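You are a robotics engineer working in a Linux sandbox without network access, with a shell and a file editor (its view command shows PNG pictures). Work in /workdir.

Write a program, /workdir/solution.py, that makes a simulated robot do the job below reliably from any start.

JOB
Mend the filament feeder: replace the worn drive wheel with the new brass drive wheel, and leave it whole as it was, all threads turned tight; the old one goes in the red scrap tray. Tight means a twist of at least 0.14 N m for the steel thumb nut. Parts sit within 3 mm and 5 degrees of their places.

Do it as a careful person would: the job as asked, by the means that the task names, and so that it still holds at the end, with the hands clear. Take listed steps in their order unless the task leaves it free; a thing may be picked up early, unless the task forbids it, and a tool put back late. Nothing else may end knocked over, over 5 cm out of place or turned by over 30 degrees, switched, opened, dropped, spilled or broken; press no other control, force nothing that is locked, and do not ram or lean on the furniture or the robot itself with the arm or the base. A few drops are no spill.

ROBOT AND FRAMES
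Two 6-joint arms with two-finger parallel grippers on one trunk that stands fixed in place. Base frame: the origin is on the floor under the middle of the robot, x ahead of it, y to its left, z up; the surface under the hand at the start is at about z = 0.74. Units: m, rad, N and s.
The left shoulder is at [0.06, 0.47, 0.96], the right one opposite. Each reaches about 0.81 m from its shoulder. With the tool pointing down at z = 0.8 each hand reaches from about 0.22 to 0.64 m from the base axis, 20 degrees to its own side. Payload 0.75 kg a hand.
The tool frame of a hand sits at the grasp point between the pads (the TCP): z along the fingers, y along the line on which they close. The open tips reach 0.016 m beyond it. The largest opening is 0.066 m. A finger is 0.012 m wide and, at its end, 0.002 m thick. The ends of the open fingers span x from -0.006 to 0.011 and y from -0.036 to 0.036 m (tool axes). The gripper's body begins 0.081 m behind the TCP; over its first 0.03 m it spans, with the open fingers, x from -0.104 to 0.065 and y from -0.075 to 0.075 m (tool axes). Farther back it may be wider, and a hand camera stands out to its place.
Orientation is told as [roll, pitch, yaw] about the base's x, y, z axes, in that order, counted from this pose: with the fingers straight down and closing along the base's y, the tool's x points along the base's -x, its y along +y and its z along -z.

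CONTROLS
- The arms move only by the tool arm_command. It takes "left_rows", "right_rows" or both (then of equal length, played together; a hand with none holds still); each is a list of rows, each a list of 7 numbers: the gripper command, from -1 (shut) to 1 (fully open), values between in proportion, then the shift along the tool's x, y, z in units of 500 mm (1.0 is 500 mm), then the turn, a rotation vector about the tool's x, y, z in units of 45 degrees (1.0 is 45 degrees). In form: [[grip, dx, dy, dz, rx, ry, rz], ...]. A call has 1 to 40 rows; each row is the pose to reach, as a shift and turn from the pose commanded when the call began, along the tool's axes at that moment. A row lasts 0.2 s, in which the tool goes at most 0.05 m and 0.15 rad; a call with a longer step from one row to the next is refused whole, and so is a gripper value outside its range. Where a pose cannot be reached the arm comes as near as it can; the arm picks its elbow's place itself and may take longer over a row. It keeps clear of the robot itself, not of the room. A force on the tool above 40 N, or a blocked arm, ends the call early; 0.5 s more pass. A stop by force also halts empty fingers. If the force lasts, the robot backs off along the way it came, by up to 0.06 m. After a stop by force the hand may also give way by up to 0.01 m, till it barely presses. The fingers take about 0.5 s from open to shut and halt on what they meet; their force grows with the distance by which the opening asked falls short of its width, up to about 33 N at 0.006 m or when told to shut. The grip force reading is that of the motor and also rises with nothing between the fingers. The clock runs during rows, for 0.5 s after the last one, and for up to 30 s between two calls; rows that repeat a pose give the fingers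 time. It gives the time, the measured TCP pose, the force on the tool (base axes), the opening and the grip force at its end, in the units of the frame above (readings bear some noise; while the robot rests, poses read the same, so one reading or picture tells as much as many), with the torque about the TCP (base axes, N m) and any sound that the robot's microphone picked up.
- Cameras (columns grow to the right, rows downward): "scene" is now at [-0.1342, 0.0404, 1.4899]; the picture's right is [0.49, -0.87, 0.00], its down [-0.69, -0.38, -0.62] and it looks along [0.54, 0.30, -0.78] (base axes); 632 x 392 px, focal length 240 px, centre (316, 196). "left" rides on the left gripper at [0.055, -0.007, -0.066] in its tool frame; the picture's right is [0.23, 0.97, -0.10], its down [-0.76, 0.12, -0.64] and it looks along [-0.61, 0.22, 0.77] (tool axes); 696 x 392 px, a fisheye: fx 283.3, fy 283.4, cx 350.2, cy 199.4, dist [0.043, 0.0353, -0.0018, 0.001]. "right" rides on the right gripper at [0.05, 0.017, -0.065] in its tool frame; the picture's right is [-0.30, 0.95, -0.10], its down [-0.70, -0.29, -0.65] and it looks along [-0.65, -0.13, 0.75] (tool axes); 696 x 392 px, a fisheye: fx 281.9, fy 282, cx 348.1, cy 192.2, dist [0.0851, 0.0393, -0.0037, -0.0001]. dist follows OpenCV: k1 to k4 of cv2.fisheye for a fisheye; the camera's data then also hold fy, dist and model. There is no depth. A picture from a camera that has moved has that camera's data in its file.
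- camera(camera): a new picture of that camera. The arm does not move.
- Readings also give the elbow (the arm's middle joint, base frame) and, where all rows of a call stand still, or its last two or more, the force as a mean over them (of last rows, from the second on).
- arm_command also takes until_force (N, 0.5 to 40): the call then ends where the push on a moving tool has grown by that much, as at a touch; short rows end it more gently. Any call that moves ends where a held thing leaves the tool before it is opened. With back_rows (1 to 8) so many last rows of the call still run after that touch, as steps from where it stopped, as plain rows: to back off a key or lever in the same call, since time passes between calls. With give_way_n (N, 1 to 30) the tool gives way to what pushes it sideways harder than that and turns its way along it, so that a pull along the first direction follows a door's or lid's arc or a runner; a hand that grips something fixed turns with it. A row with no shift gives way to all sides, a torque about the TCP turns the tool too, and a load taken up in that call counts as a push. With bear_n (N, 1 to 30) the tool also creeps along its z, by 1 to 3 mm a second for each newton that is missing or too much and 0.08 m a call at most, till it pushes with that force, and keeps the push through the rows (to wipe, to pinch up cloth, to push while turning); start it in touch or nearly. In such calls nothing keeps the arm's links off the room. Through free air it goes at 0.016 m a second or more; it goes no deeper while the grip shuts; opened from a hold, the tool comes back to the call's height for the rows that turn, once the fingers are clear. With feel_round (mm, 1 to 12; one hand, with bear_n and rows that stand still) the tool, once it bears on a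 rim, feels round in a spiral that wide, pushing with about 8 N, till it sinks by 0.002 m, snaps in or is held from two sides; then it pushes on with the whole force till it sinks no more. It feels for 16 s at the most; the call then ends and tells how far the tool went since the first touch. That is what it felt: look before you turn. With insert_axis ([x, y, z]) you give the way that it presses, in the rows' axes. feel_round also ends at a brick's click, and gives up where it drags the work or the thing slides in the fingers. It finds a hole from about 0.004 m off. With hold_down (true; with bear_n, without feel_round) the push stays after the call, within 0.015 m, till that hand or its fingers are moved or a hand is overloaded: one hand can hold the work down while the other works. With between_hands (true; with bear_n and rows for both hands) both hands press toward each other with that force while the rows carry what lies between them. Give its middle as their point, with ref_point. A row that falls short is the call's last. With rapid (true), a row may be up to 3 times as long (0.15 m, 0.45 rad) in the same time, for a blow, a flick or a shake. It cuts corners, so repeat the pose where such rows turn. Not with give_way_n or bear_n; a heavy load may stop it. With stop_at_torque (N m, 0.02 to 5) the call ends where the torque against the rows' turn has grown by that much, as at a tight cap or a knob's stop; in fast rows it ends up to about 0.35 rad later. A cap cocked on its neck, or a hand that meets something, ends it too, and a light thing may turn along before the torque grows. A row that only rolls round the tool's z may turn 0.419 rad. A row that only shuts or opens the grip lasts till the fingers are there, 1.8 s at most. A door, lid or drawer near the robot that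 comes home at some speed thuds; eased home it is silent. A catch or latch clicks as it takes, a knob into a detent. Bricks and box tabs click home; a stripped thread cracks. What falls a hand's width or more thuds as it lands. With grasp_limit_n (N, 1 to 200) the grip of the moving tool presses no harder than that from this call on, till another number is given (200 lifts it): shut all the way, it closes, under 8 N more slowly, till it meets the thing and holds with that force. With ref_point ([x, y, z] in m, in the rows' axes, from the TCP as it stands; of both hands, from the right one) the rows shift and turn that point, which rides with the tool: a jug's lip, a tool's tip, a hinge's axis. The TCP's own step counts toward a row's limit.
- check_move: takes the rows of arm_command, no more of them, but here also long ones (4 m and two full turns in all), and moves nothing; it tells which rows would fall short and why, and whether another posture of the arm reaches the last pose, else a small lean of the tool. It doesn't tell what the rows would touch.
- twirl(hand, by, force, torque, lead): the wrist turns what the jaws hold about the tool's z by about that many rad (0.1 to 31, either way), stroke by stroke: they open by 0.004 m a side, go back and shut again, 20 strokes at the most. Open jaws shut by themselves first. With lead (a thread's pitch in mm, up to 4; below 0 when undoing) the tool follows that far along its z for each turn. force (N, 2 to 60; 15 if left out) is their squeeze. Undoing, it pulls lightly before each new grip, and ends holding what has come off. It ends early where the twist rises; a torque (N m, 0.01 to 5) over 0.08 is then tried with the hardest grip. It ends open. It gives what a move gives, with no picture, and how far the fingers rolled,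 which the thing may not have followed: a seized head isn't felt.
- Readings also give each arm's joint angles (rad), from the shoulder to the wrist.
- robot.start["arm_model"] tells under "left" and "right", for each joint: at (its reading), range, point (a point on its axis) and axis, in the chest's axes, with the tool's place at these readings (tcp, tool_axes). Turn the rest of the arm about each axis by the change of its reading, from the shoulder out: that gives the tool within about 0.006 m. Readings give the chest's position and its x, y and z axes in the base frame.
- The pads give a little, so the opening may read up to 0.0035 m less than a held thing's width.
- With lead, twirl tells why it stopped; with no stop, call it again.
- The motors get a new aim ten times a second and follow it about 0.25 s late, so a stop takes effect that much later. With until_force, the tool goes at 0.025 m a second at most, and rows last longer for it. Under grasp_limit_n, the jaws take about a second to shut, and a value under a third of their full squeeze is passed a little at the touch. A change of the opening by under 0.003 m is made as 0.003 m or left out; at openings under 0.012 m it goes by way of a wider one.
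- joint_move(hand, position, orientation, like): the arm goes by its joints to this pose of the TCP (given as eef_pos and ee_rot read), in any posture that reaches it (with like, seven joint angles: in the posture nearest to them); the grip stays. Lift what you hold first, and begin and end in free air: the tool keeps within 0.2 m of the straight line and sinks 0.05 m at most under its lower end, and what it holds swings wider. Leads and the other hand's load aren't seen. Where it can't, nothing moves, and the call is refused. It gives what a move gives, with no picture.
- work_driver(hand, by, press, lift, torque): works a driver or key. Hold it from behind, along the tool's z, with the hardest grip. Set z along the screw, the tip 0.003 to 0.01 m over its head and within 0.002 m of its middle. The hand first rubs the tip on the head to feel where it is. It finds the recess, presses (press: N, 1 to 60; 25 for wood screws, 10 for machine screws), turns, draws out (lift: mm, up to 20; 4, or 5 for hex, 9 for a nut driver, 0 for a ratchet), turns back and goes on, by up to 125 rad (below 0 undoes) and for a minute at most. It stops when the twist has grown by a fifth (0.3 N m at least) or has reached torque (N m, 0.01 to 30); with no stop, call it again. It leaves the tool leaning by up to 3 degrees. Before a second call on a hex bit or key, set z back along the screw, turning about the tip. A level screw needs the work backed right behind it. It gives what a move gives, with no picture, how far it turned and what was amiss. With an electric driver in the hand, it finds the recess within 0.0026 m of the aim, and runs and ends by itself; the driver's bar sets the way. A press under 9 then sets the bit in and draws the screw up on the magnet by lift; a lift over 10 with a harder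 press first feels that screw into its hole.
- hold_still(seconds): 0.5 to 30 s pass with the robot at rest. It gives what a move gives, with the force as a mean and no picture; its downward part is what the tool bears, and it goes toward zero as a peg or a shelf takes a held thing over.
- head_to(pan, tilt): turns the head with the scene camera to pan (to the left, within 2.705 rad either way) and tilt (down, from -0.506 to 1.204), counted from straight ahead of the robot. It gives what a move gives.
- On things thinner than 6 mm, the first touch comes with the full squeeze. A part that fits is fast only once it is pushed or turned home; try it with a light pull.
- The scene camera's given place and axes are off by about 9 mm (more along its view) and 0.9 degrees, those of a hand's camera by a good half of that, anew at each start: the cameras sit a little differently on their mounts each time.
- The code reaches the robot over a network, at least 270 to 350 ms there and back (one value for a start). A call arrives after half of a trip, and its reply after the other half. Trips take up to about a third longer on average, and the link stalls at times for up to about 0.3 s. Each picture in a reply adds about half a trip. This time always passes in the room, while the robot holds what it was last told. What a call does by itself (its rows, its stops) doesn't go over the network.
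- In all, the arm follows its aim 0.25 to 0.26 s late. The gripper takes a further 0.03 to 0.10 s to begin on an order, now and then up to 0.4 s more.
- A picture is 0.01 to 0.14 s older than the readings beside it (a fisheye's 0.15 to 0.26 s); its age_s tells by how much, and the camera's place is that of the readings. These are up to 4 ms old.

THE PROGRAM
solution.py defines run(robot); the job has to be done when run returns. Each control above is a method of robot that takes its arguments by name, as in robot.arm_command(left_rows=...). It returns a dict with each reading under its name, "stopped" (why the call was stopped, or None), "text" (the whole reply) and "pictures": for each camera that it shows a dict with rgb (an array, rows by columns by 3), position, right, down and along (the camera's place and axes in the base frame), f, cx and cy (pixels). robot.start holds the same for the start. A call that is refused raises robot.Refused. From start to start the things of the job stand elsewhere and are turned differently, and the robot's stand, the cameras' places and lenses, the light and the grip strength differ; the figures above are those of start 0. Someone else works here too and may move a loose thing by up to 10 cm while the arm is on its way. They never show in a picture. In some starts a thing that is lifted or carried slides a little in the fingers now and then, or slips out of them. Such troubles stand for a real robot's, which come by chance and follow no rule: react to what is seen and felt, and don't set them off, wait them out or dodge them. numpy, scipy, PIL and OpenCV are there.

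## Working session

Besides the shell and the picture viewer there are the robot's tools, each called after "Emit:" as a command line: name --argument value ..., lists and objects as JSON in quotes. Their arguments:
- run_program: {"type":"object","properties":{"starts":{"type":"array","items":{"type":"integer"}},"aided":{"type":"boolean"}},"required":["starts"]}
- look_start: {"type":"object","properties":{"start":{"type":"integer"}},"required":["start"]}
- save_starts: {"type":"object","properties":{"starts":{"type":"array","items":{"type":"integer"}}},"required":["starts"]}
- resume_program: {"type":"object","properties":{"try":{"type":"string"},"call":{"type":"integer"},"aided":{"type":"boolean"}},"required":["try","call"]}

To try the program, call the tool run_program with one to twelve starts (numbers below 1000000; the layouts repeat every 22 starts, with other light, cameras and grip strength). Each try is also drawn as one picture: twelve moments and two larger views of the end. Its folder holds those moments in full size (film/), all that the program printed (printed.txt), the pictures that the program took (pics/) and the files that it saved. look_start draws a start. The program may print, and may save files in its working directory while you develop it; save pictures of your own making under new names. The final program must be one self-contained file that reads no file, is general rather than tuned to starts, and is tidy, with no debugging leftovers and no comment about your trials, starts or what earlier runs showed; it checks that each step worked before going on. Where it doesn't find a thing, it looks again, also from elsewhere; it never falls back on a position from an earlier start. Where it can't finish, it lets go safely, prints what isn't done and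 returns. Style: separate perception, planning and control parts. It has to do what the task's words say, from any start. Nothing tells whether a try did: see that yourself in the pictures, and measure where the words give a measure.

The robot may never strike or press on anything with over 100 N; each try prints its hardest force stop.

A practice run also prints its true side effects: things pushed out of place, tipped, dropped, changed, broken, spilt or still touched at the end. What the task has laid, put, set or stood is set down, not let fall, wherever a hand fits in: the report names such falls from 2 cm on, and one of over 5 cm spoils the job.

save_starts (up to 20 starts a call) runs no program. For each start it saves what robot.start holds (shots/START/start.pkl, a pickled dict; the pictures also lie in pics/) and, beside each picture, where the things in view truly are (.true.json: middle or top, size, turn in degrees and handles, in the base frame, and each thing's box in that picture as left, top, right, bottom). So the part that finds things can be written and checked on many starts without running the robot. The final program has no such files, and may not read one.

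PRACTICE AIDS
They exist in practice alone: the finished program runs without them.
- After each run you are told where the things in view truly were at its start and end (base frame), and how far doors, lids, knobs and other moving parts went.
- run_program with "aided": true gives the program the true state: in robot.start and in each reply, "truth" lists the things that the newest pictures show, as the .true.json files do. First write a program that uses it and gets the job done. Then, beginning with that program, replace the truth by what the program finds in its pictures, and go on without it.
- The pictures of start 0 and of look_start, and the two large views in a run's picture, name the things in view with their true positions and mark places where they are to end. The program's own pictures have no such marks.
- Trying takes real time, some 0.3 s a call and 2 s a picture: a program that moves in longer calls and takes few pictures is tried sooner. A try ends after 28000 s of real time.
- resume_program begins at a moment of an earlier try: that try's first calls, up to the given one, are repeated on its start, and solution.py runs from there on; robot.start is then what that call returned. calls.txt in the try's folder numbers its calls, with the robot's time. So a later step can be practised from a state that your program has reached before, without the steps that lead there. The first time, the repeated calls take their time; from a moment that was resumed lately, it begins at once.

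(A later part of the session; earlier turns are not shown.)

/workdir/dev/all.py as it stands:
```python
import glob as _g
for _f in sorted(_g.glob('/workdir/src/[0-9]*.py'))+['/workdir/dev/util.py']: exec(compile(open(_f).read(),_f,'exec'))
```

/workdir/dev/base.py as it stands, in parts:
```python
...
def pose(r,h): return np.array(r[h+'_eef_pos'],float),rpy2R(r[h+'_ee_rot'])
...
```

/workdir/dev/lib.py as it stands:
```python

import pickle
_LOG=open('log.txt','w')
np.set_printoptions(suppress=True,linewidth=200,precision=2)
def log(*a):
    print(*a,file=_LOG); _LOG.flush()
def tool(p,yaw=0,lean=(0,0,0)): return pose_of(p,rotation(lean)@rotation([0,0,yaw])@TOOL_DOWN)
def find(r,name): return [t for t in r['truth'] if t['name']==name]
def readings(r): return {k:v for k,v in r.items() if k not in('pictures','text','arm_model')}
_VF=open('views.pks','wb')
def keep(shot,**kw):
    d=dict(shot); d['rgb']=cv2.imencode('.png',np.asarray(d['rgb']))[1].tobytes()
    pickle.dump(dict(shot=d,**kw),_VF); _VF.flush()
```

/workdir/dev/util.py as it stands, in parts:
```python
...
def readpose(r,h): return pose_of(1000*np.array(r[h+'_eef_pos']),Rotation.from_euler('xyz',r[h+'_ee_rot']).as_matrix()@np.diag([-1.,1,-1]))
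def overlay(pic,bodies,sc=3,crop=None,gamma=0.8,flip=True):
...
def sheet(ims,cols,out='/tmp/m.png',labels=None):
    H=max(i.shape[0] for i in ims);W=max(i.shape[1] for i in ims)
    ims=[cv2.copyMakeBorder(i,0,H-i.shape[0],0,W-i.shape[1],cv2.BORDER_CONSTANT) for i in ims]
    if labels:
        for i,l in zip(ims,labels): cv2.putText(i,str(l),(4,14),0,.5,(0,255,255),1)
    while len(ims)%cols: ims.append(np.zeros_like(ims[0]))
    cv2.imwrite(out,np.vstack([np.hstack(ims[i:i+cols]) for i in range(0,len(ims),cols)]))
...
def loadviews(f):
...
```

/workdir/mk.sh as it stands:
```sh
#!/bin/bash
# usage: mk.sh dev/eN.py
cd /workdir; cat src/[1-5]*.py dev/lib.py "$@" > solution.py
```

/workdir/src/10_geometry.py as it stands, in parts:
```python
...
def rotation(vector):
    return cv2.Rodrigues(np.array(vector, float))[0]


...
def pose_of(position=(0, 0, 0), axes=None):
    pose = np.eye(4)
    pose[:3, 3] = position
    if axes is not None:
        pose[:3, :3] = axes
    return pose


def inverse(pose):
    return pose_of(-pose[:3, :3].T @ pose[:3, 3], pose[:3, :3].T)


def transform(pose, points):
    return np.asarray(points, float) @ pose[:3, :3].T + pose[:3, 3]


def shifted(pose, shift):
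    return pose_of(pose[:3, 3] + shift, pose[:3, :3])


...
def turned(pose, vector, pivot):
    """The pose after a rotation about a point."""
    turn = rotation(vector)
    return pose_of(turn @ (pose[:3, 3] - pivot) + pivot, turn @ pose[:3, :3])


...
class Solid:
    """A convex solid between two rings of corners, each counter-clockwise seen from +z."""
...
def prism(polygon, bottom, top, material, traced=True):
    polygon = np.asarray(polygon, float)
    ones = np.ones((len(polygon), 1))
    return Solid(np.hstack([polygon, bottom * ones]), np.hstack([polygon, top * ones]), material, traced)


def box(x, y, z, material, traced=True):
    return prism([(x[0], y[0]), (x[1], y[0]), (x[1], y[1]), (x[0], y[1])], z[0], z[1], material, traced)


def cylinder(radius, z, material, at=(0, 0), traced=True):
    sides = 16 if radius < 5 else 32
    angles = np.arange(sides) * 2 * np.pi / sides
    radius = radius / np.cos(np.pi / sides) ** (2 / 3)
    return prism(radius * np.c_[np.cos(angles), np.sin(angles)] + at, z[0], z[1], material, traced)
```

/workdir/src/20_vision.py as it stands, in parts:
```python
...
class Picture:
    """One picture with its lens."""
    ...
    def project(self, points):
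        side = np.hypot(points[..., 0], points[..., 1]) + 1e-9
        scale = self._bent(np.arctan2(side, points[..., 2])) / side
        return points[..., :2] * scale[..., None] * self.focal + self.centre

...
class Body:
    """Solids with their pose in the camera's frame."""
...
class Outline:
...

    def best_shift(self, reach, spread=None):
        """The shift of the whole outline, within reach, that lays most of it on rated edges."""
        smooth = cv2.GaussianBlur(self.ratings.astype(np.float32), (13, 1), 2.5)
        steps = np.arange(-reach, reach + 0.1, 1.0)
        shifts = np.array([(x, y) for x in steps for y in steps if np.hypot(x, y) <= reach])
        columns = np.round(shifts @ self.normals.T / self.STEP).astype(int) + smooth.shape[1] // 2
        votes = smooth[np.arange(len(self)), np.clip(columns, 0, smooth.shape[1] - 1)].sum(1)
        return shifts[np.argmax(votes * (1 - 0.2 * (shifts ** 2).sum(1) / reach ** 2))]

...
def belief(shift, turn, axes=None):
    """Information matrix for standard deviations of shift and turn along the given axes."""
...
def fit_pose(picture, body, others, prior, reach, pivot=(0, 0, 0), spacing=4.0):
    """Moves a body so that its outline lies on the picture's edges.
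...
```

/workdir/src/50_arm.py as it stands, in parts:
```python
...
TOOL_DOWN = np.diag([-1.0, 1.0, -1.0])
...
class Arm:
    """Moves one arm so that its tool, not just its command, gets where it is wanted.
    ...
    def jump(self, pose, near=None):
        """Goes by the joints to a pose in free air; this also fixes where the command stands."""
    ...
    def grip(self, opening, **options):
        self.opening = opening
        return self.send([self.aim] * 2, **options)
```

Emit:
run_program --starts '[1,2,3,5,6,7,9,10,13,16,17,18]' --aided true

```text
start 1: the program ran to its end; ended at 53 s after 29 calls; force stops 0; side effects: none; picture: runs/016_start1/film.png
truly, at the start (base frame, m): feeder cover middle [0.502, 0.141, 0.828], turned -88.0 degrees; steel thumb nut middle [0.501, 0.187, 0.839], turned -10.0 degrees; steel thumb nut middle [0.504, 0.095, 0.84], turned -89.0 degrees; red hand wheel middle [0.502, 0.141, 0.84], turned -88.0 degrees; scrap top [0.573, -0.032, 0.739], turned 72.0 degrees; red scrap tray middle [0.573, -0.032, 0.747], turned 72.0 degrees
truly, at the end (base frame, m): brass drive wheel middle [0.582, 0.141, 0.745], turned -105.0 degrees; feeder cover middle [0.502, 0.141, 0.828], turned -88.0 degrees; steel thumb nut middle [0.501, 0.187, 0.839], turned -10.0 degrees; steel thumb nut middle [0.504, 0.095, 0.84], turned -89.0 degrees; red hand wheel middle [0.502, 0.141, 0.84], turned -88.0 degrees; scrap top [0.573, -0.032, 0.739], turned 72.0 degrees; leaflet middle [0.764, 0.137, 0.875], turned -93.0 degrees; red scrap tray middle [0.573, -0.032, 0.747], turned 72.0 degrees

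start 2: the program ran to its end; ended at 62 s after 33 calls; force stops 0; side effects: none; picture: runs/016_start2/film.png
truly, at the start (base frame, m): brass drive wheel middle [0.32, -0.109, 0.752], turned 174.0 degrees; white gear middle [0.491, 0.149, 0.823], turned -86.0 degrees; feeder cover middle [0.491, 0.149, 0.836], turned -86.0 degrees; steel thumb nut middle [0.488, 0.195, 0.846], turned -86.0 degrees; steel thumb nut middle [0.494, 0.102, 0.847], turned 133.0 degrees; red hand wheel middle [0.491, 0.149, 0.847], turned -86.0 degrees; worn drive wheel middle [0.491, 0.149, 0.804], turned -86.0 degrees; scrap top [0.39, -0.012, 0.745], turned -102.0 degrees; red scrap tray middle [0.39, -0.012, 0.754], turned -102.0 degrees; leaflet middle [0.709, 0.243, 0.864], turned -87.0 degrees
truly, at the end (base frame, m): brass drive wheel middle [0.32, -0.109, 0.752], turned 174.0 degrees; white gear middle [0.491, 0.149, 0.823], turned -86.0 degrees; feeder cover middle [0.491, 0.149, 0.836], turned -86.0 degrees; steel thumb nut middle [0.488, 0.195, 0.846], turned -86.0 degrees; steel thumb nut middle [0.494, 0.102, 0.847], turned 133.0 degrees; red hand wheel middle [0.491, 0.149, 0.847], turned -86.0 degrees; worn drive wheel middle [0.491, 0.149, 0.804], turned -86.0 degrees; scrap top [0.39, -0.012, 0.745], turned -102.0 degrees; red scrap tray middle [0.39, -0.012, 0.754], turned -102.0 degrees

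start 3: the program ran to its end; ended at 60 s after 30 calls; force stops 0; side effects: none; picture: runs/016_start3/film.png
truly, at the start (base frame, m): brass drive wheel middle [0.562, -0.002, 0.751], turned -23.0 degrees; white gear middle [0.509, 0.107, 0.82], turned -95.0 degrees; feeder cover middle [0.509, 0.107, 0.832], turned -95.0 degrees; steel thumb nut middle [0.513, 0.152, 0.843], turned -95.0 degrees; steel thumb nut middle [0.506, 0.061, 0.843], turned 171.0 degrees; red hand wheel middle [0.509, 0.107, 0.844], turned -95.0 degrees; worn drive wheel middle [0.509, 0.107, 0.802], turned -95.0 degrees; scrap top [0.37, -0.046, 0.744], turned 14.0 degrees; red scrap tray middle [0.37, -0.046, 0.752], turned 14.0 degrees; leaflet middle [0.721, 0.072, 0.873], turned -99.0 degrees
truly, at the end (base frame, m): brass drive wheel middle [0.562, -0.002, 0.751], turned -23.0 degrees; white gear middle [0.509, 0.107, 0.82], turned -95.0 degrees; feeder cover middle [0.509, 0.107, 0.832], turned -95.0 degrees; steel thumb nut middle [0.513, 0.152, 0.843], turned -95.0 degrees; steel thumb nut middle [0.506, 0.061, 0.843], turned 171.0 degrees; red hand wheel middle [0.509, 0.107, 0.844], turned -95.0 degrees; worn drive wheel middle [0.509, 0.107, 0.802], turned -95.0 degrees; scrap top [0.37, -0.046, 0.744], turned 14.0 degrees; leaflet middle [0.721, 0.072, 0.873], turned -99.0 degrees; red scrap tray middle [0.37, -0.046, 0.752], turned 14.0 degrees

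start 5: the program ran to its end; ended at 55 s after 29 calls; force stops 0; side effects: none; picture: runs/016_start5/film.png
truly, at the start (base frame, m): brass drive wheel middle [0.609, 0.045, 0.754], turned 58.0 degrees; white gear middle [0.569, 0.221, 0.826], turned -84.0 degrees; feeder cover middle [0.569, 0.221, 0.839], turned -84.0 degrees; steel thumb nut middle [0.565, 0.268, 0.85], turned 52.0 degrees; steel thumb nut middle [0.574, 0.173, 0.851], turned -35.0 degrees; red hand wheel middle [0.569, 0.221, 0.851], turned -84.0 degrees; worn drive wheel middle [0.569, 0.221, 0.807], turned -84.0 degrees; scrap top [0.426, 0.185, 0.747], turned -51.0 degrees; red scrap tray middle [0.426, 0.185, 0.755], turned -51.0 degrees
truly, at the end (base frame, m): brass drive wheel middle [0.609, 0.045, 0.754], turned 58.0 degrees; feeder cover middle [0.569, 0.221, 0.839], turned -84.0 degrees; steel thumb nut middle [0.565, 0.268, 0.85], turned 52.0 degrees; steel thumb nut middle [0.574, 0.173, 0.851], turned -35.0 degrees; red hand wheel middle [0.569, 0.221, 0.851], turned -84.0 degrees; scrap top [0.426, 0.185, 0.747], turned -51.0 degrees; red scrap tray middle [0.426, 0.185, 0.755], turned -51.0 degrees; leaflet middle [0.849, 0.182, 0.874], turned -83.0 degrees

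start 6: the program ran to its end; ended at 55 s after 29 calls; force stops 0; side effects: none; picture: runs/016_start6/film.png
truly, at the start (base frame, m): brass drive wheel middle [0.435, 0.005, 0.743], turned -95.0 degrees; white gear middle [0.496, 0.095, 0.811], turned -85.0 degrees; feeder cover middle [0.496, 0.095, 0.823], turned -85.0 degrees; steel thumb nut middle [0.492, 0.139, 0.834], turned 127.0 degrees; steel thumb nut middle [0.501, 0.05, 0.833], turned -85.0 degrees; red hand wheel middle [0.496, 0.095, 0.834], turned -85.0 degrees; worn drive wheel middle [0.496, 0.095, 0.793], turned -85.0 degrees; scrap top [0.409, -0.256, 0.736], turned 69.0 degrees; red scrap tray middle [0.409, -0.256, 0.745], turned 69.0 degrees
truly, at the end (base frame, m): brass drive wheel middle [0.435, 0.005, 0.743], turned -95.0 degrees; white gear middle [0.496, 0.095, 0.811], turned -85.0 degrees; feeder cover middle [0.496, 0.095, 0.823], turned -85.0 degrees; steel thumb nut middle [0.492, 0.139, 0.834], turned 127.0 degrees; steel thumb nut middle [0.501, 0.05, 0.833], turned -85.0 degrees; red hand wheel middle [0.496, 0.095, 0.834], turned -85.0 degrees; worn drive wheel middle [0.496, 0.095, 0.793], turned -85.0 degrees; scrap top [0.409, -0.256, 0.736], turned 69.0 degrees; red scrap tray middle [0.409, -0.256, 0.745], turned 69.0 degrees; leaflet middle [0.75, 0.14, 0.871], turned -81.0 degrees

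start 7: the program ran to its end; ended at 56 s after 30 calls; force stops 0; side effects: none; picture: runs/016_start7/film.png
truly, at the start (base frame, m): brass drive wheel middle [0.541, -0.205, 0.76], turned 65.0 degrees; feeder cover middle [0.486, 0.078, 0.841], turned -83.0 degrees; steel thumb nut middle [0.481, 0.123, 0.853], turned 47.0 degrees; steel thumb nut middle [0.492, 0.033, 0.853], turned 83.0 degrees; red hand wheel middle [0.486, 0.078, 0.853], turned -83.0 degrees; scrap top [0.381, -0.047, 0.754], turned 46.0 degrees; red scrap tray middle [0.381, -0.047, 0.762], turned 46.0 degrees; leaflet middle [0.65, 0.085, 0.881], turned -83.0 degrees
truly, at the end (base frame, m): brass drive wheel middle [0.541, -0.205, 0.76], turned 65.0 degrees; white gear middle [0.486, 0.078, 0.829], turned -83.0 degrees; feeder cover middle [0.486, 0.078, 0.841], turned -83.0 degrees; steel thumb nut middle [0.481, 0.123, 0.853], turned 47.0 degrees; steel thumb nut middle [0.492, 0.033, 0.853], turned 83.0 degrees; red hand wheel middle [0.486, 0.078, 0.853], turned -83.0 degrees; worn drive wheel middle [0.486, 0.078, 0.811], turned -83.0 degrees; scrap top [0.381, -0.047, 0.754], turned 46.0 degrees; red scrap tray middle [0.381, -0.047, 0.762], turned 46.0 degrees; leaflet middle [0.65, 0.085, 0.881], turned -83.0 degrees

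start 9: the program ran to its end; ended at 54 s after 29 calls; force stops 0; side effects: none; picture: runs/016_start9/film.png
truly, at the start (base frame, m): brass drive wheel middle [0.43, 0.181, 0.744], turned -87.0 degrees; feeder cover middle [0.516, 0.094, 0.825], turned -89.0 degrees; steel thumb nut middle [0.515, 0.139, 0.835], turned -89.0 degrees; steel thumb nut middle [0.517, 0.049, 0.836], turned 89.0 degrees; red hand wheel middle [0.516, 0.094, 0.836], turned -89.0 degrees; scrap top [0.477, -0.214, 0.738], turned 51.0 degrees; red scrap tray middle [0.477, -0.214, 0.746], turned 51.0 degrees; leaflet middle [0.716, 0.051, 0.861], turned -100.0 degrees
truly, at the end (base frame, m): brass drive wheel middle [0.43, 0.181, 0.744], turned -87.0 degrees; white gear middle [0.516, 0.094, 0.813], turned -89.0 degrees; feeder cover middle [0.516, 0.094, 0.825], turned -89.0 degrees; steel thumb nut middle [0.515, 0.139, 0.835], turned -89.0 degrees; steel thumb nut middle [0.517, 0.049, 0.836], turned 89.0 degrees; red hand wheel middle [0.516, 0.094, 0.836], turned -89.0 degrees; worn drive wheel middle [0.516, 0.094, 0.795], turned -89.0 degrees; scrap top [0.477, -0.214, 0.738], turned 51.0 degrees; leaflet middle [0.716, 0.051, 0.861], turned -100.0 degrees; red scrap tray middle [0.477, -0.214, 0.746], turned 51.0 degrees

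start 10: the program ran to its end; ended at 66 s after 33 calls; force stops 0; side effects: none; picture: runs/016_start10/film.png
truly, at the start (base frame, m): brass drive wheel middle [0.44, -0.035, 0.755], turned -167.0 degrees; feeder cover middle [0.512, 0.121, 0.837], turned -86.0 degrees; steel thumb nut middle [0.509, 0.167, 0.847], turned -86.0 degrees; steel thumb nut middle [0.515, 0.075, 0.847], turned 54.0 degrees; red hand wheel middle [0.512, 0.121, 0.848], turned -86.0 degrees; worn drive wheel middle [0.512, 0.121, 0.806], turned -86.0 degrees; scrap top [0.526, -0.086, 0.748], turned 84.0 degrees; red scrap tray middle [0.526, -0.086, 0.756], turned 84.0 degrees
truly, at the end (base frame, m): brass drive wheel middle [0.44, -0.035, 0.755], turned -167.0 degrees; white gear middle [0.512, 0.121, 0.824], turned -86.0 degrees; feeder cover middle [0.512, 0.121, 0.837], turned -86.0 degrees; steel thumb nut middle [0.509, 0.167, 0.847], turned -86.0 degrees; steel thumb nut middle [0.515, 0.075, 0.847], turned 54.0 degrees; red hand wheel middle [0.512, 0.121, 0.848], turned -86.0 degrees; worn drive wheel middle [0.512, 0.121, 0.806], turned -86.0 degrees; scrap top [0.526, -0.086, 0.748], turned 84.0 degrees; red scrap tray middle [0.526, -0.086, 0.756], turned 84.0 degrees; leaflet middle [0.736, 0.109, 0.881], turned -84.0 degrees

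start 13: the program ran to its end; ended at 65 s after 33 calls; force stops 0; side effects: none; picture: runs/016_start13/film.png
truly, at the start (base frame, m): brass drive wheel middle [0.46, -0.108, 0.744], turned 159.0 degrees; feeder cover middle [0.531, 0.185, 0.825], turned -88.0 degrees; steel thumb nut middle [0.529, 0.23, 0.836], turned 24.0 degrees; steel thumb nut middle [0.532, 0.14, 0.836], turned -52.0 degrees; red hand wheel middle [0.531, 0.185, 0.836], turned -88.0 degrees; scrap top [0.591, -0.066, 0.738], turned 142.0 degrees; leaflet middle [0.708, 0.278, 0.867], turned -97.0 degrees; red scrap tray middle [0.591, -0.066, 0.747], turned 142.0 degrees
truly, at the end (base frame, m): brass drive wheel middle [0.46, -0.108, 0.744], turned 159.0 degrees; white gear middle [0.531, 0.185, 0.812], turned -88.0 degrees; feeder cover middle [0.531, 0.185, 0.825], turned -88.0 degrees; steel thumb nut middle [0.529, 0.23, 0.836], turned 24.0 degrees; steel thumb nut middle [0.532, 0.14, 0.836], turned -52.0 degrees; red hand wheel middle [0.531, 0.185, 0.836], turned -88.0 degrees; worn drive wheel middle [0.531, 0.185, 0.795], turned -88.0 degrees; scrap top [0.591, -0.066, 0.738], turned 142.0 degrees; red scrap tray middle [0.591, -0.066, 0.747], turned 142.0 degrees

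start 16: the program ran to its end; ended at 61 s after 30 calls; force stops 0; side effects: none; picture: runs/016_start16/film.png
truly, at the start (base frame, m): brass drive wheel middle [0.542, -0.093, 0.741], turned -88.0 degrees; feeder cover middle [0.554, 0.179, 0.825], turned -87.0 degrees; steel thumb nut middle [0.551, 0.226, 0.837], turned -94.0 degrees; steel thumb nut middle [0.556, 0.133, 0.836], turned -87.0 degrees; red hand wheel middle [0.554, 0.179, 0.837], turned -87.0 degrees; scrap top [0.461, -0.021, 0.734], turned -3.0 degrees; red scrap tray middle [0.461, -0.021, 0.743], turned -3.0 degrees
truly, at the end (base frame, m): brass drive wheel middle [0.542, -0.093, 0.741], turned -88.0 degrees; white gear middle [0.554, 0.179, 0.812], turned -87.0 degrees; feeder cover middle [0.554, 0.179, 0.825], turned -87.0 degrees; steel thumb nut middle [0.551, 0.226, 0.837], turned -94.0 degrees; red hand wheel middle [0.554, 0.179, 0.837], turned -87.0 degrees; worn drive wheel middle [0.554, 0.179, 0.794], turned -87.0 degrees; scrap top [0.461, -0.021, 0.734], turned -3.0 degrees; red scrap tray middle [0.461, -0.021, 0.743], turned -3.0 degrees; leaflet middle [0.747, 0.192, 0.872], turned -73.0 degrees

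start 17: the program ran to its end; ended at 59 s after 32 calls; force stops 0; side effects: none; picture: runs/016_start17/film.png
truly, at the start (base frame, m): brass drive wheel middle [0.387, 0.054, 0.742], turned -7.0 degrees; feeder cover middle [0.525, 0.139, 0.822], turned -91.0 degrees; steel thumb nut middle [0.526, 0.184, 0.832], turned -91.0 degrees; steel thumb nut middle [0.524, 0.095, 0.832], turned -91.0 degrees; red hand wheel middle [0.525, 0.139, 0.833], turned -91.0 degrees; worn drive wheel middle [0.525, 0.139, 0.792], turned -91.0 degrees; scrap top [0.466, -0.153, 0.736], turned 78.0 degrees; red scrap tray middle [0.466, -0.153, 0.745], turned 78.0 degrees; leaflet middle [0.724, 0.064, 0.873], turned -90.0 degrees
truly, at the end (base frame, m): brass drive wheel middle [0.387, 0.054, 0.742], turned -7.0 degrees; white gear middle [0.525, 0.139, 0.81], turned -91.0 degrees; feeder cover middle [0.525, 0.139, 0.822], turned -91.0 degrees; worn drive wheel middle [0.525, 0.139, 0.792], turned -91.0 degrees; scrap top [0.466, -0.153, 0.736], turned 78.0 degrees; red scrap tray middle [0.466, -0.153, 0.745], turned 78.0 degrees; leaflet middle [0.724, 0.064, 0.873], turned -90.0 degrees

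start 18: the program ran to its end; ended at 63 s after 33 calls; force stops 0; side effects: none; picture: runs/016_start18/film.png
truly, at the start (base frame, m): brass drive wheel middle [0.447, -0.236, 0.757], turned 35.0 degrees; feeder cover middle [0.542, 0.141, 0.837], turned -94.0 degrees; red hand wheel middle [0.542, 0.141, 0.848], turned -94.0 degrees; scrap top [0.46, -0.046, 0.751], turned -1.0 degrees; red scrap tray middle [0.46, -0.046, 0.759], turned -1.0 degrees
truly, at the end (base frame, m): brass drive wheel middle [0.447, -0.236, 0.757], turned 35.0 degrees; white gear middle [0.542, 0.141, 0.825], turned -94.0 degrees; feeder cover middle [0.542, 0.141, 0.837], turned -94.0 degrees; steel thumb nut middle [0.545, 0.186, 0.847], turned 170.0 degrees; red hand wheel middle [0.542, 0.141, 0.848], turned -94.0 degrees; worn drive wheel middle [0.542, 0.141, 0.807], turned -94.0 degrees; scrap top [0.46, -0.046, 0.751], turned -1.0 degrees; red scrap tray middle [0.46, -0.046, 0.759], turned -1.0 degrees; leaflet middle [0.713, 0.102, 0.888], turned -86.0 degrees
```

```bash
cd /workdir; cat > dev/e13.py <<'E'
def run(robot):
    A={h:Arm(robot,h) for h in('left','right')}
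    for h,a in A.items():
        a.home=tool(a.chain.shoulder+[240,0,-30]); a.jump(a.home)
    a=A['left']
    robot.head_to(pan=.15,tilt=.75)
    def snap(tag):
        r=robot.camera(camera='scene'); keep(r['pictures']['scene'],tag=tag,pose=a.pose,gap=a.gap)
    R=rotation([-np.pi/2,0,0])@TOOL_DOWN
    p=pose_of([110,-10,1290],R)
    c=robot.start['pictures']['scene']; eye=1000*np.array(c['position']); d=eye-p[:3,3]; ang=np.arctan2(d[2],-d[0])
    for k in (1,0,-1):
        q=turned(p,[0,ang+k*np.pi/2,0],p[:3,3]); a.jump(q); snap('open')
        if k==0: a.grip(24); snap('shut'); a.grip(66)
E
./mk.sh dev/e13.py
```

```text
(no output)
```

Emit:
run_program --starts '[223]' --aided true

```text
start 223: the program ran to its end; ended at 19 s after 12 calls; force stops 0; side effects: none; picture: runs/017_start223/film.png
truly, at the start (base frame, m): brass drive wheel middle [0.562, -0.002, 0.751], turned -23.0 degrees; feeder cover middle [0.509, 0.107, 0.832], turned -95.0 degrees; steel thumb nut middle [0.513, 0.152, 0.843], turned -95.0 degrees; steel thumb nut middle [0.506, 0.061, 0.843], turned 171.0 degrees; red hand wheel middle [0.509, 0.107, 0.844], turned -95.0 degrees; scrap top [0.37, -0.046, 0.744], turned 14.0 degrees; red scrap tray middle [0.37, -0.046, 0.752], turned 14.0 degrees
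truly, at the end (base frame, m): brass drive wheel middle [0.562, -0.002, 0.751], turned -23.0 degrees; feeder cover middle [0.509, 0.107, 0.832], turned -95.0 degrees; steel thumb nut middle [0.513, 0.152, 0.843], turned -95.0 degrees; red hand wheel middle [0.509, 0.107, 0.844], turned -95.0 degrees; scrap top [0.37, -0.046, 0.744], turned 14.0 degrees
```

```bash
cd /workdir; cat > /tmp/a.py <<'E'
exec(open('dev/all.py').read())
V=loadviews(glob.glob('runs/*_start223/views.pks')[-1]); ims=[]
for v,ax in zip(V,(0,1,1,0)):
    p=Picture(v['shot']); Z,U=np.meshgrid(np.arange(-240,40,.5),np.arange(-125,125,.5),indexing='ij')
    P=np.zeros(U.shape+(3,)); P[...,ax]=U; P[...,2]=Z
    T=inverse(p.told_pose)@v['pose']; print(inverse(T)[:3,3])
    im=cv2.remap(p.rgb,p.project(transform(T,P)).astype(np.float32),None,cv2.INTER_CUBIC)[:,:,::-1]; im=(255*(np.clip(im,0,255)/255)**.55).astype(np.uint8).copy()
    for z in range(-220,40,20):
        for u in range(-120,125,20): cv2.circle(im,(int((u+125)*2),int((z+240)*2)),2 if u==0 or z%100==0 else 1,(255,0,255),-1)
    ims.append(im)
sheet(ims,4)
E
python3 /tmp/a.py
```

```text
[ 12.96 307.98 -20.1 ]
[306.87  -7.43 -20.61]
[306.75 -10.42 -20.64]
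[  -8.46 -306.08  -19.97]
```

View /tmp/m.png

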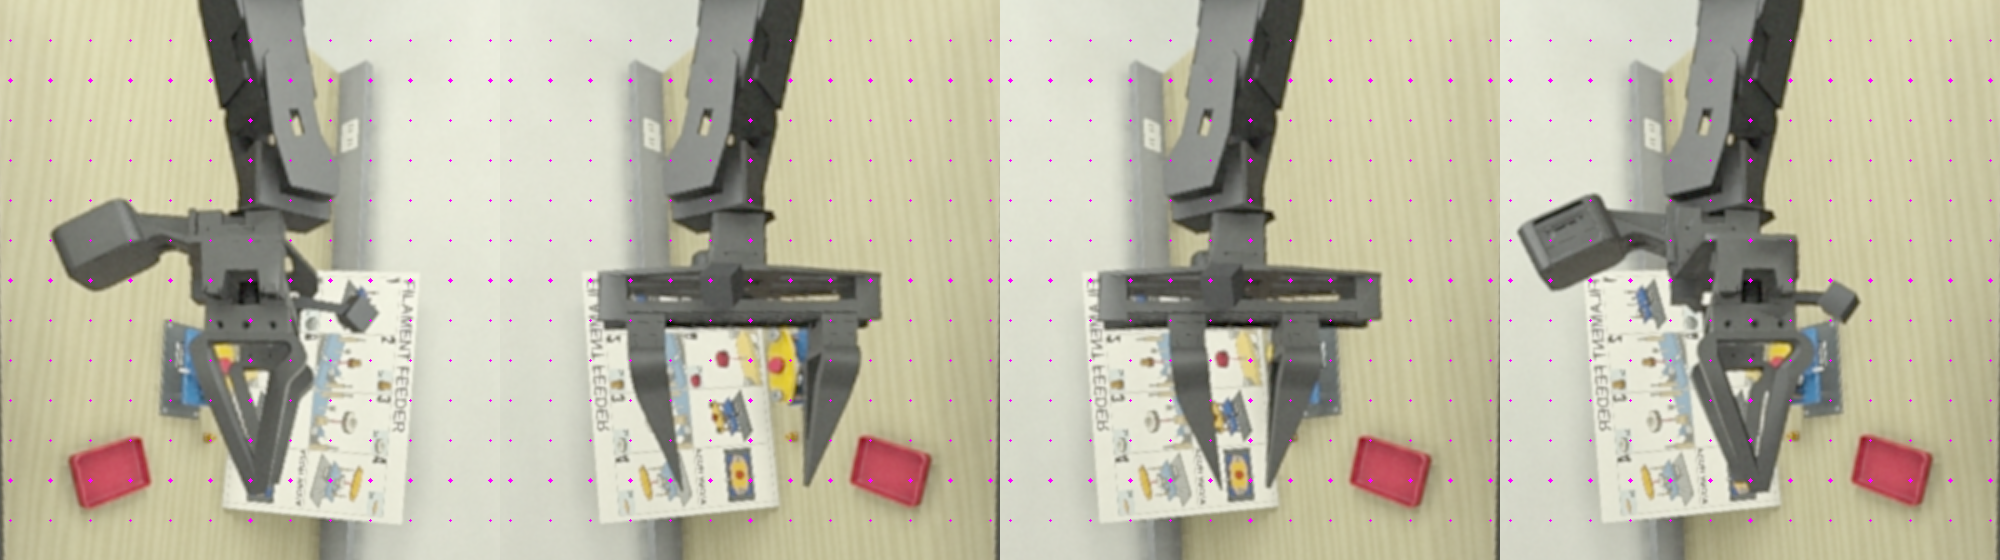

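```bash
cd /workdir; cat > /tmp/a.py <<'E'
exec(open('dev/all.py').read())
ims=[];lab=[]
for s,idx in [(1,(0,3,5,6,10)),(9,(0,2,5,7,9)),(13,(1,2,5,12,13)),(18,(0,3,8,12,13)),(2,(0,2,11,12,13)),(5,(0,2,5,6,12))]:
    V=loadviews(f'runs/016_start{s}/views.pks')
    for i in idx: ims.append(cv2.resize(np.ascontiguousarray(V[i]['shot']['rgb'][::-1,::-1,::-1]),None,fx=.57,fy=.57,interpolation=cv2.INTER_AREA)); lab.append(f"{s} {i} {V[i]['hand']}")
sheet(ims,5,labels=lab)
E
python3 /tmp/a.py
```

```text
(no output)
```

View /tmp/m.png

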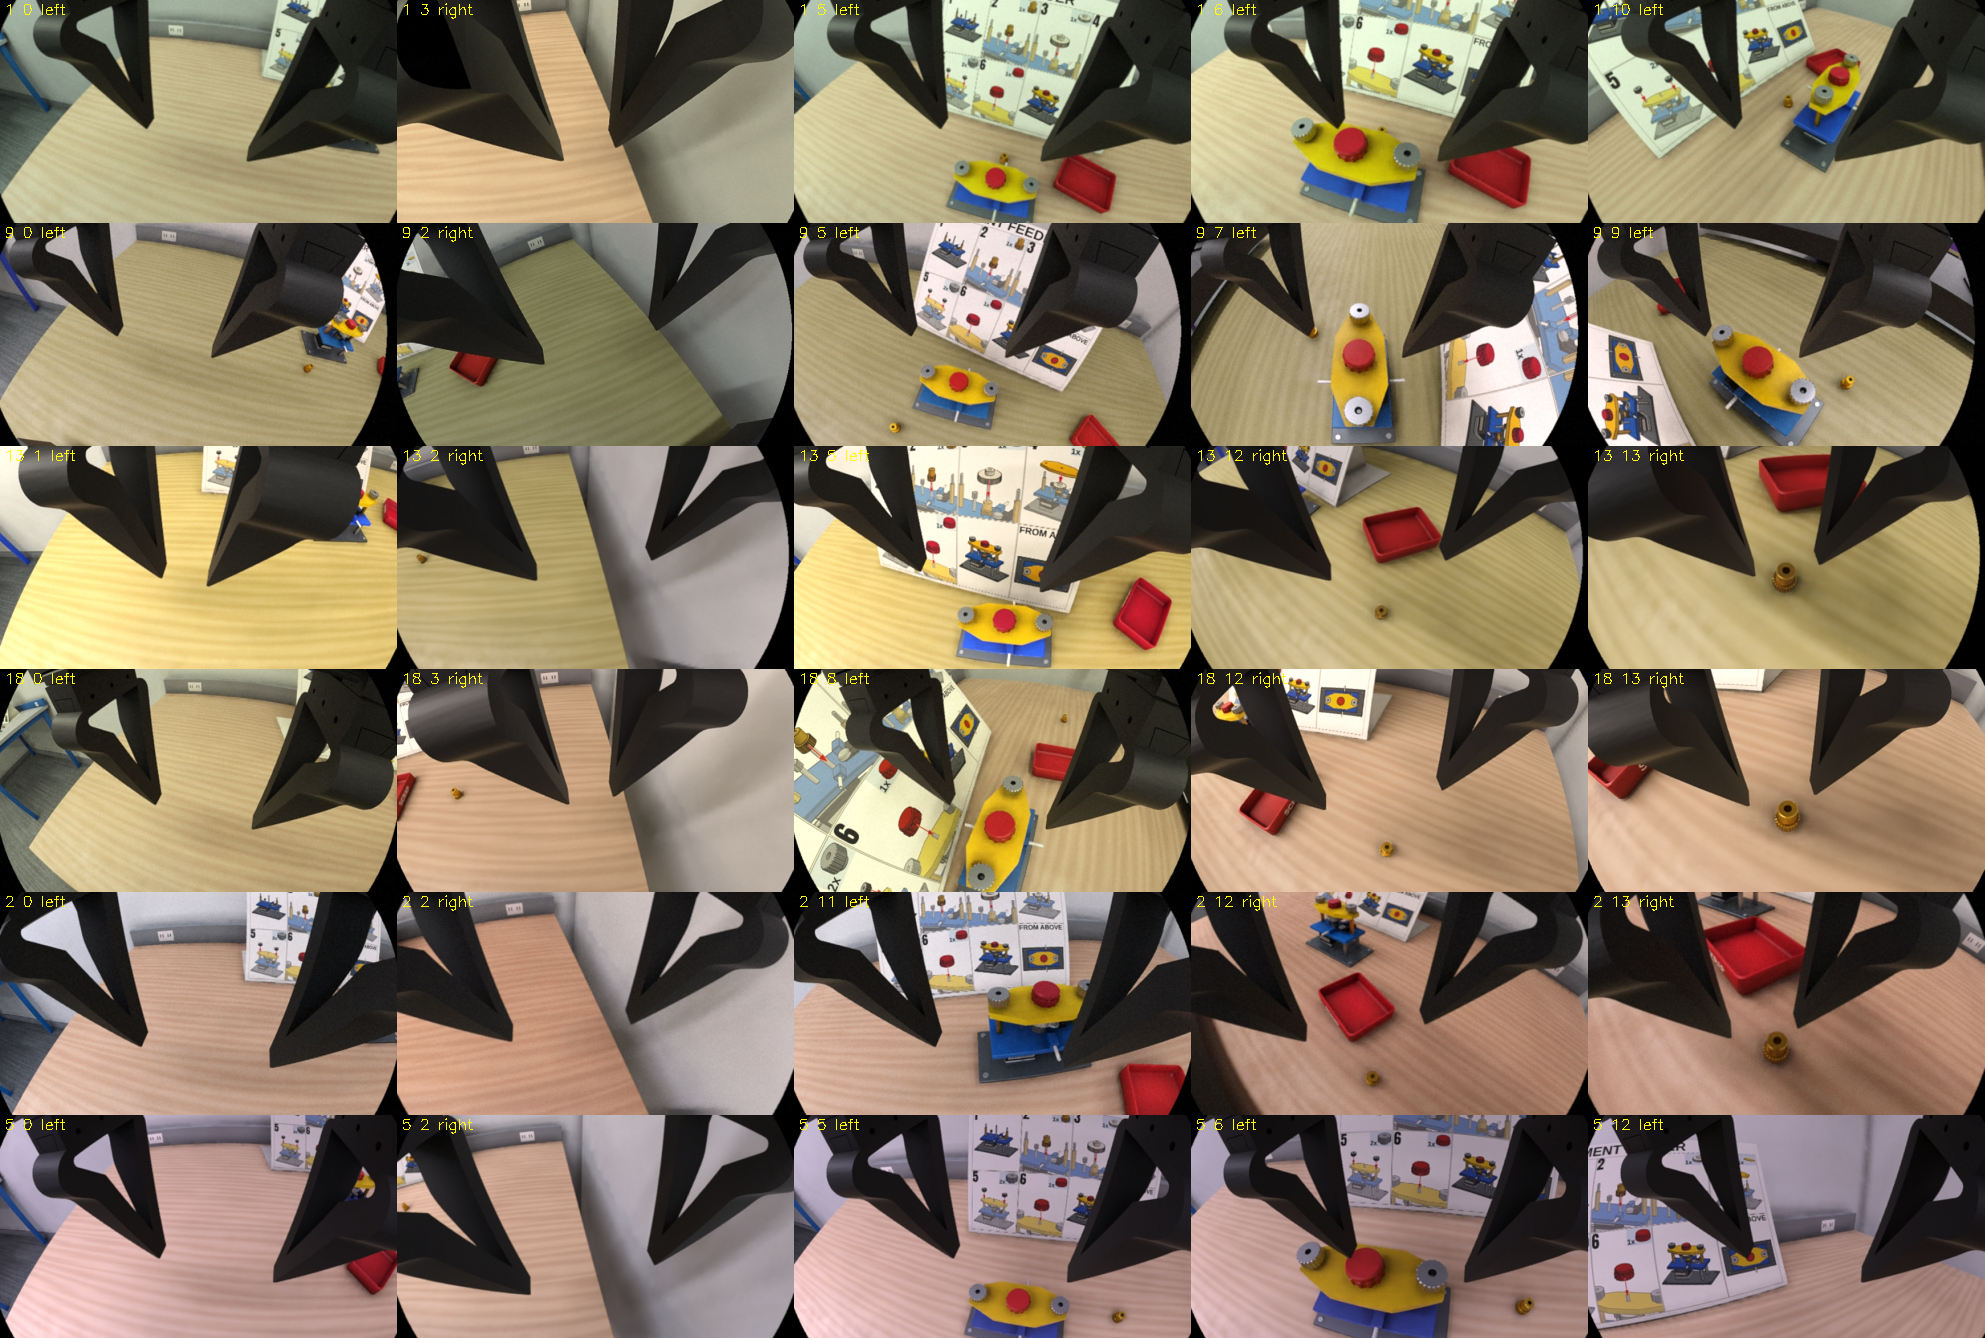

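```bash
cd /workdir; cat > src/15_models.py <<'E'


# ======================================================================================
# Models of the feeder, its parts and the hand. The feeder and its parts share one scale,
# which is measured; a part's origin is the middle of its underside.
# ======================================================================================

STUD, PIN_TOP = 48.0, 110.0
FINGERTIP = 16.0


def bore(top, at=(0, 0)):
    return cylinder(2.8, (top - 0.3, top + 0.02), "dark", at)


def tube(near, far):
    angles = np.arange(8) * np.pi / 4
    rings = [np.c_[10 + 2 * np.cos(angles), np.full(8, y), 59 - 2 * np.sin(angles)] for y in sorted((near, far))]
    return Solid(*rings, "white")


def scaled(solids, scale):
    return [Solid(*np.split(solid.corners * scale, 2), solid.material, solid.traced) for solid in solids]


class Kind:
    """A kind of part. The jaws take it by its width, with their tips so far above its underside."""

    def __init__(self, name, solids, width, tips, symmetry=None):
        self.name, self.solids, self.width, self.tips, self.symmetry = name, solids, width, tips, symmetry
        self.material = solids[0].material
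        corners = np.vstack([solid.corners for solid in solids])
        self.height, self.radius = corners[:, 2].max(), np.hypot(*corners[:, :2].T).max()


def drive_wheel(name, material):
    return Kind(name, [cylinder(8.8, (0, 9), material), cylinder(7.0, (9, 22), material), bore(22)], 14.0, 12.5)


COVER_OUTLINE = [(59, -11), (59, 11), (25, 25), (-25, 25), (-59, 11), (-59, -11), (-25, -25), (25, -25)]
NEW_WHEEL = drive_wheel("brass drive wheel", "brass")
WORN_WHEEL = drive_wheel("worn drive wheel", "worn")
GEAR = Kind("white gear", [cylinder(17.3, (0, 9), "white"), cylinder(6.5, (9, 16), "white"), bore(16)], 35.0, 2.0)
COVER = Kind("cover", [prism(COVER_OUTLINE, 0, 8, "yellow")] + [bore(8, (u, 0)) for u in (-STUD, 0, STUD)],
             50.0, 1.5, symmetry=np.pi)
NUT = Kind("thumb nut", [cylinder(10.4, (5, 14), "steel"), cylinder(6.0, (0, 5), "steel"), bore(14)], 21.0, 4.5)
KNOB = Kind("red hand wheel", [cylinder(13.7, (0, 12), "red")], 27.5, 2.0)

FRAME = [box((-80, 80), (-42, 42), (0, 5), "dark"), box((-59.6, 59.6), (-31.8, 31.8), (46, 54), "blue"),
         box((-44, -1), (-21, 21), (5, 46), "motor", False), cylinder(2.5, (54, PIN_TOP), "pin", traced=False),
         cylinder(5.5, (54, 85), "pin", (-23, 0), False), box((10, 38), (-14, 14), (54, 66), "idler", False)]
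for side in (-1, 1):
    FRAME += [cylinder(4.0, (54, 93), "post", (side * STUD, 0)), tube(side * 32, side * 50),
              cylinder(2.5, (93, PIN_TOP), "pin", (side * STUD, 0), False),
              box((5, 15), sorted((side * 16, side * 32)), (54, 63), "blue")]


def finger_solids(gap):
    def ring(side, left, right, inner, outer, z):
        corners = np.array([(left, inner, z), (right, inner, z), (right, outer, z), (left, outer, z)])
        return ((corners + (0, gap / 2, 0)) * (1, side, 1))[::side]

    solids = []
    for side in (1, -1):
        solids += [Solid(ring(side, -12.2, 14.1, 2.84, 14.84, -14), ring(side, -1.9, 8.0, 0, 1.6, FINGERTIP), "finger"),
                   Solid(ring(side, -32, 28, 3, 33, -52), ring(side, -12.7, 14.6, 2.5, 15.8, -13), "finger", False)]
    return solids


def block_points(low, high, step):
    """Points on a tapering block whose ends are given as (x from, x to, y from, y to, z)."""
    points, layers = [], int(np.ceil(abs(high[4] - low[4]) / step))
    for layer, (x0, x1, y0, y1, z) in enumerate(np.linspace(low, high, layers + 1)):
        xs, ys = (np.linspace(a, b, int(np.ceil((b - a) / step)) + 1) for a, b in ((x0, x1), (y0, y1)))
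        points += [(x, y, z) for x in xs for y in ys if layer in (0, layers) or x in (x0, x1) or y in (y0, y1)]
    return np.array(points)


FINGER_POINTS = np.vstack([block_points((-3, 9, 0, 2, FINGERTIP), (-13, 15, 2, 15, -14), 5),
                           block_points((-13, 15, 2, 15, -14), (-28, 28, 3, 27, -52), 8)])
BODY_POINTS = np.vstack([block_points((-24, 24, -75, 75, -62), (-24, 24, -75, 75, -95), 10),
                         block_points((-106, -40, -24, 24, -81), (-106, -40, -24, 24, -135), 12),
                         block_points((-35, 35, -35, 35, -95), (-55, 55, -55, 55, -230), 35)])
CAMERA_POINTS = block_points((-12, 18, -13, 13, 7), (-12, 18, -13, 13, -18), 8)


def hand_points(gap, camera):
    finger = FINGER_POINTS + (0, gap / 2, 0)
    return np.vstack([finger, finger * (1, -1, 1), BODY_POINTS, CAMERA_POINTS + camera])
E
sed -i 's/def best_shift(self, reach, spread=None):/def best_shift(self, reach):/' src/20_vision.py; sed -i '1,2d' src/10_geometry.py
cat > /tmp/a.py <<'E'
exec(open('dev/all.py').read())
import time
print(len(hand_points(30,np.zeros(3))))
ims=[]
for f in sorted(glob.glob('runs/016_*/views.pks')):
    V=loadviews(f)
    for h in ('left','right'):
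        line=f[9:16]+h[0]
        for v in V:
            if v['tag']=='fingers' and v['hand']==h:
                p=Picture(v['shot']); told=inverse(p.told_pose)@readpose(v['r'],h); t=time.time()
                S=finger_solids(v['gap'])
                F=[fit_pose(p,Body(S,shifted(told,[0,0,d])),[],belief(8,.002),40) for d in (-15,-9,-3,3,9,15)]
                b=max(F,key=lambda f:f.support); t=time.time()-t
                line+=f" | g{v['gap']:.1f} {b.pose[:3,3]-told[:3,3]} s{b.support:.2f} n{sum(np.linalg.norm(x.pose[:3,3]-b.pose[:3,3])<.5 for x in F)} t{t:.1f}"
                if b.support<.75: ims.append(overlay(p,[Body(S,b.pose)],1))
        print(line,inverse(told)[:3,3].round(),p.focal[0])
if ims: sheet(ims[:9],3)
E
python3 /tmp/a.py
```

```text
1060
start1/l | g66.0 [ 2.41 -2.02  8.72] s1.00 n3 t0.1 | g23.8 [ 2.28 -1.15  7.43] s1.00 n4 t0.1 [ 52. -12. -64.] 285.5
start1/r | g66.0 [-1.6  -0.51 -8.41] s1.00 n3 t0.1 | g23.7 [-1.74 -0.31 -7.95] s1.00 n6 t0.1 [ 46.  10. -66.] 323.1
start10l | g66.0 [-6.61 -1.04 -0.24] s1.00 n4 t0.1 | g24.1 [-6.75 -0.74 -0.05] s1.00 n5 t0.1 [ 57.  -8. -68.] 304.4
start10r | g66.0 [3.03 0.13 2.79] s1.00 n4 t0.1 | g24.2 [2.98 0.37 3.19] s1.00 n5 t0.1 [ 48.  16. -68.] 296.7
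start13l | g66.0 [ 3.07 -1.13  2.91] s1.00 n3 t0.1 | g24.0 [ 2.93 -0.34  2.8 ] s1.00 n4 t0.1 [ 53.  -9. -66.] 320.6
start13r | g66.0 [-2.61 -2.02 -4.27] s1.00 n4 t0.1 | g24.0 [-2.94 -1.53 -4.15] s1.00 n6 t0.1 [ 50.  11. -64.] 278.9
start16l | g66.0 [-2.13 -4.49 12.45] s1.00 n2 t0.1 | g24.3 [-2.2  -4.   12.77] s1.00 n4 t0.1 [ 51. -18. -65.] 321.0
start16r | g66.0 [ 4.07 -2.08  0.47] s1.00 n4 t0.1 | g24.0 [ 4.2  -1.82 -0.44] s1.00 n5 t0.1 [ 52.  16. -66.] 316.8
start17l | g65.9 [ 3.36 -6.44 -8.4 ] s1.00 n2 t0.1 | g23.8 [ 3.16 -6.11 -7.94] s1.00 n6 t0.1 [ 54. -17. -66.] 298.4
start17r | g65.9 [-0.77 -3.76  6.7 ] s1.00 n3 t0.1 | g24.0 [-0.93 -3.71  6.39] s1.00 n5 t0.1 [ 48.  18. -65.] 301.7
start18l | g66.0 [ 1.06 -6.71  8.36] s1.00 n2 t0.1 | g24.1 [ 0.95 -6.39  8.07] s1.00 n4 t0.1 [ 56. -14. -69.] 288.0
start18r | g66.0 [ 4.07 -1.28  2.73] s1.00 n4 t0.1 | g24.1 [ 4.56 -0.64  2.87] s1.00 n4 t0.1 [ 52.  11. -66.] 309.2
start2/l | g66.0 [-1.51 -3.7  -8.98] s1.00 n4 t0.1 | g24.0 [-1.43 -2.58 -9.28] s1.00 n5 t0.1 [ 49. -14. -64.] 295.1
start2/r | g66.0 [-0.67 -1.37 -9.48] s1.00 n3 t0.1 | g24.2 [-0.95 -1.38 -9.14] s1.00 n6 t0.1 [ 51.   9. -70.] 285.9
start3/l | g65.9 [-3.1   0.74  9.75] s1.00 n3 t0.1 | g24.1 [-2.99  1.08 10.09] s1.00 n4 t0.1 [ 50. -14. -65.] 278.9
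start3/r | g65.9 [-3.77  3.11 -1.27] s1.00 n3 t0.1 | g24.1 [-3.82  3.34 -0.83] s1.00 n5 t0.1 [ 52.  11. -68.] 322.1
start5/l | g66.0 [ 0.96 -2.63 11.71] s1.00 n2 t0.1 | g24.3 [ 0.85 -1.67 11.26] s1.00 n3 t0.1 [ 47. -10. -63.] 315.0
start5/r | g66.0 [  6.27  -2.69 -12.02] s1.00 n3 t0.1 | g24.3 [  6.23  -2.2  -11.79] s1.00 n5 t0.1 [ 48.  15. -70.] 287.1
start6/l | g66.0 [ 1.78  5.72 -0.15] s0.90 n3 t0.1 | g24.2 [ 1.99  5.68 -0.07] s1.00 n6 t0.1 [ 53. -14. -64.] 320.2
start6/r | g66.0 [-0.5  -2.8  -9.98] s1.00 n4 t0.1 | g23.9 [-0.67 -2.33 -9.88] s1.00 n6 t0.1 [ 54.  13. -65.] 285.1
start7/l | g66.0 [ 7.01 -2.67  7.03] s1.00 n2 t0.1 | g23.7 [ 7.08 -1.99  6.41] s1.00 n5 t0.1 [ 54. -10. -69.] 320.3
start7/r | g66.0 [ -1.64  -0.95 -14.28] s1.00 n2 t0.1 | g23.7 [ -1.6   -0.42 -14.49] s1.00 n6 t0.1 [ 47.  17. -65.] 318.9
start9/l | g66.0 [4.02 4.17 9.82] s1.00 n3 t0.1 | g24.2 [3.86 4.79 8.41] s1.00 n5 t0.1 [ 51. -17. -69.] 279.6
start9/r | g66.0 [-2.53  2.21 -4.75] s1.00 n4 t0.1 | g24.2 [-2.41  2.33 -4.63] s1.00 n6 t0.1 [ 48.  11. -65.] 274.5
```

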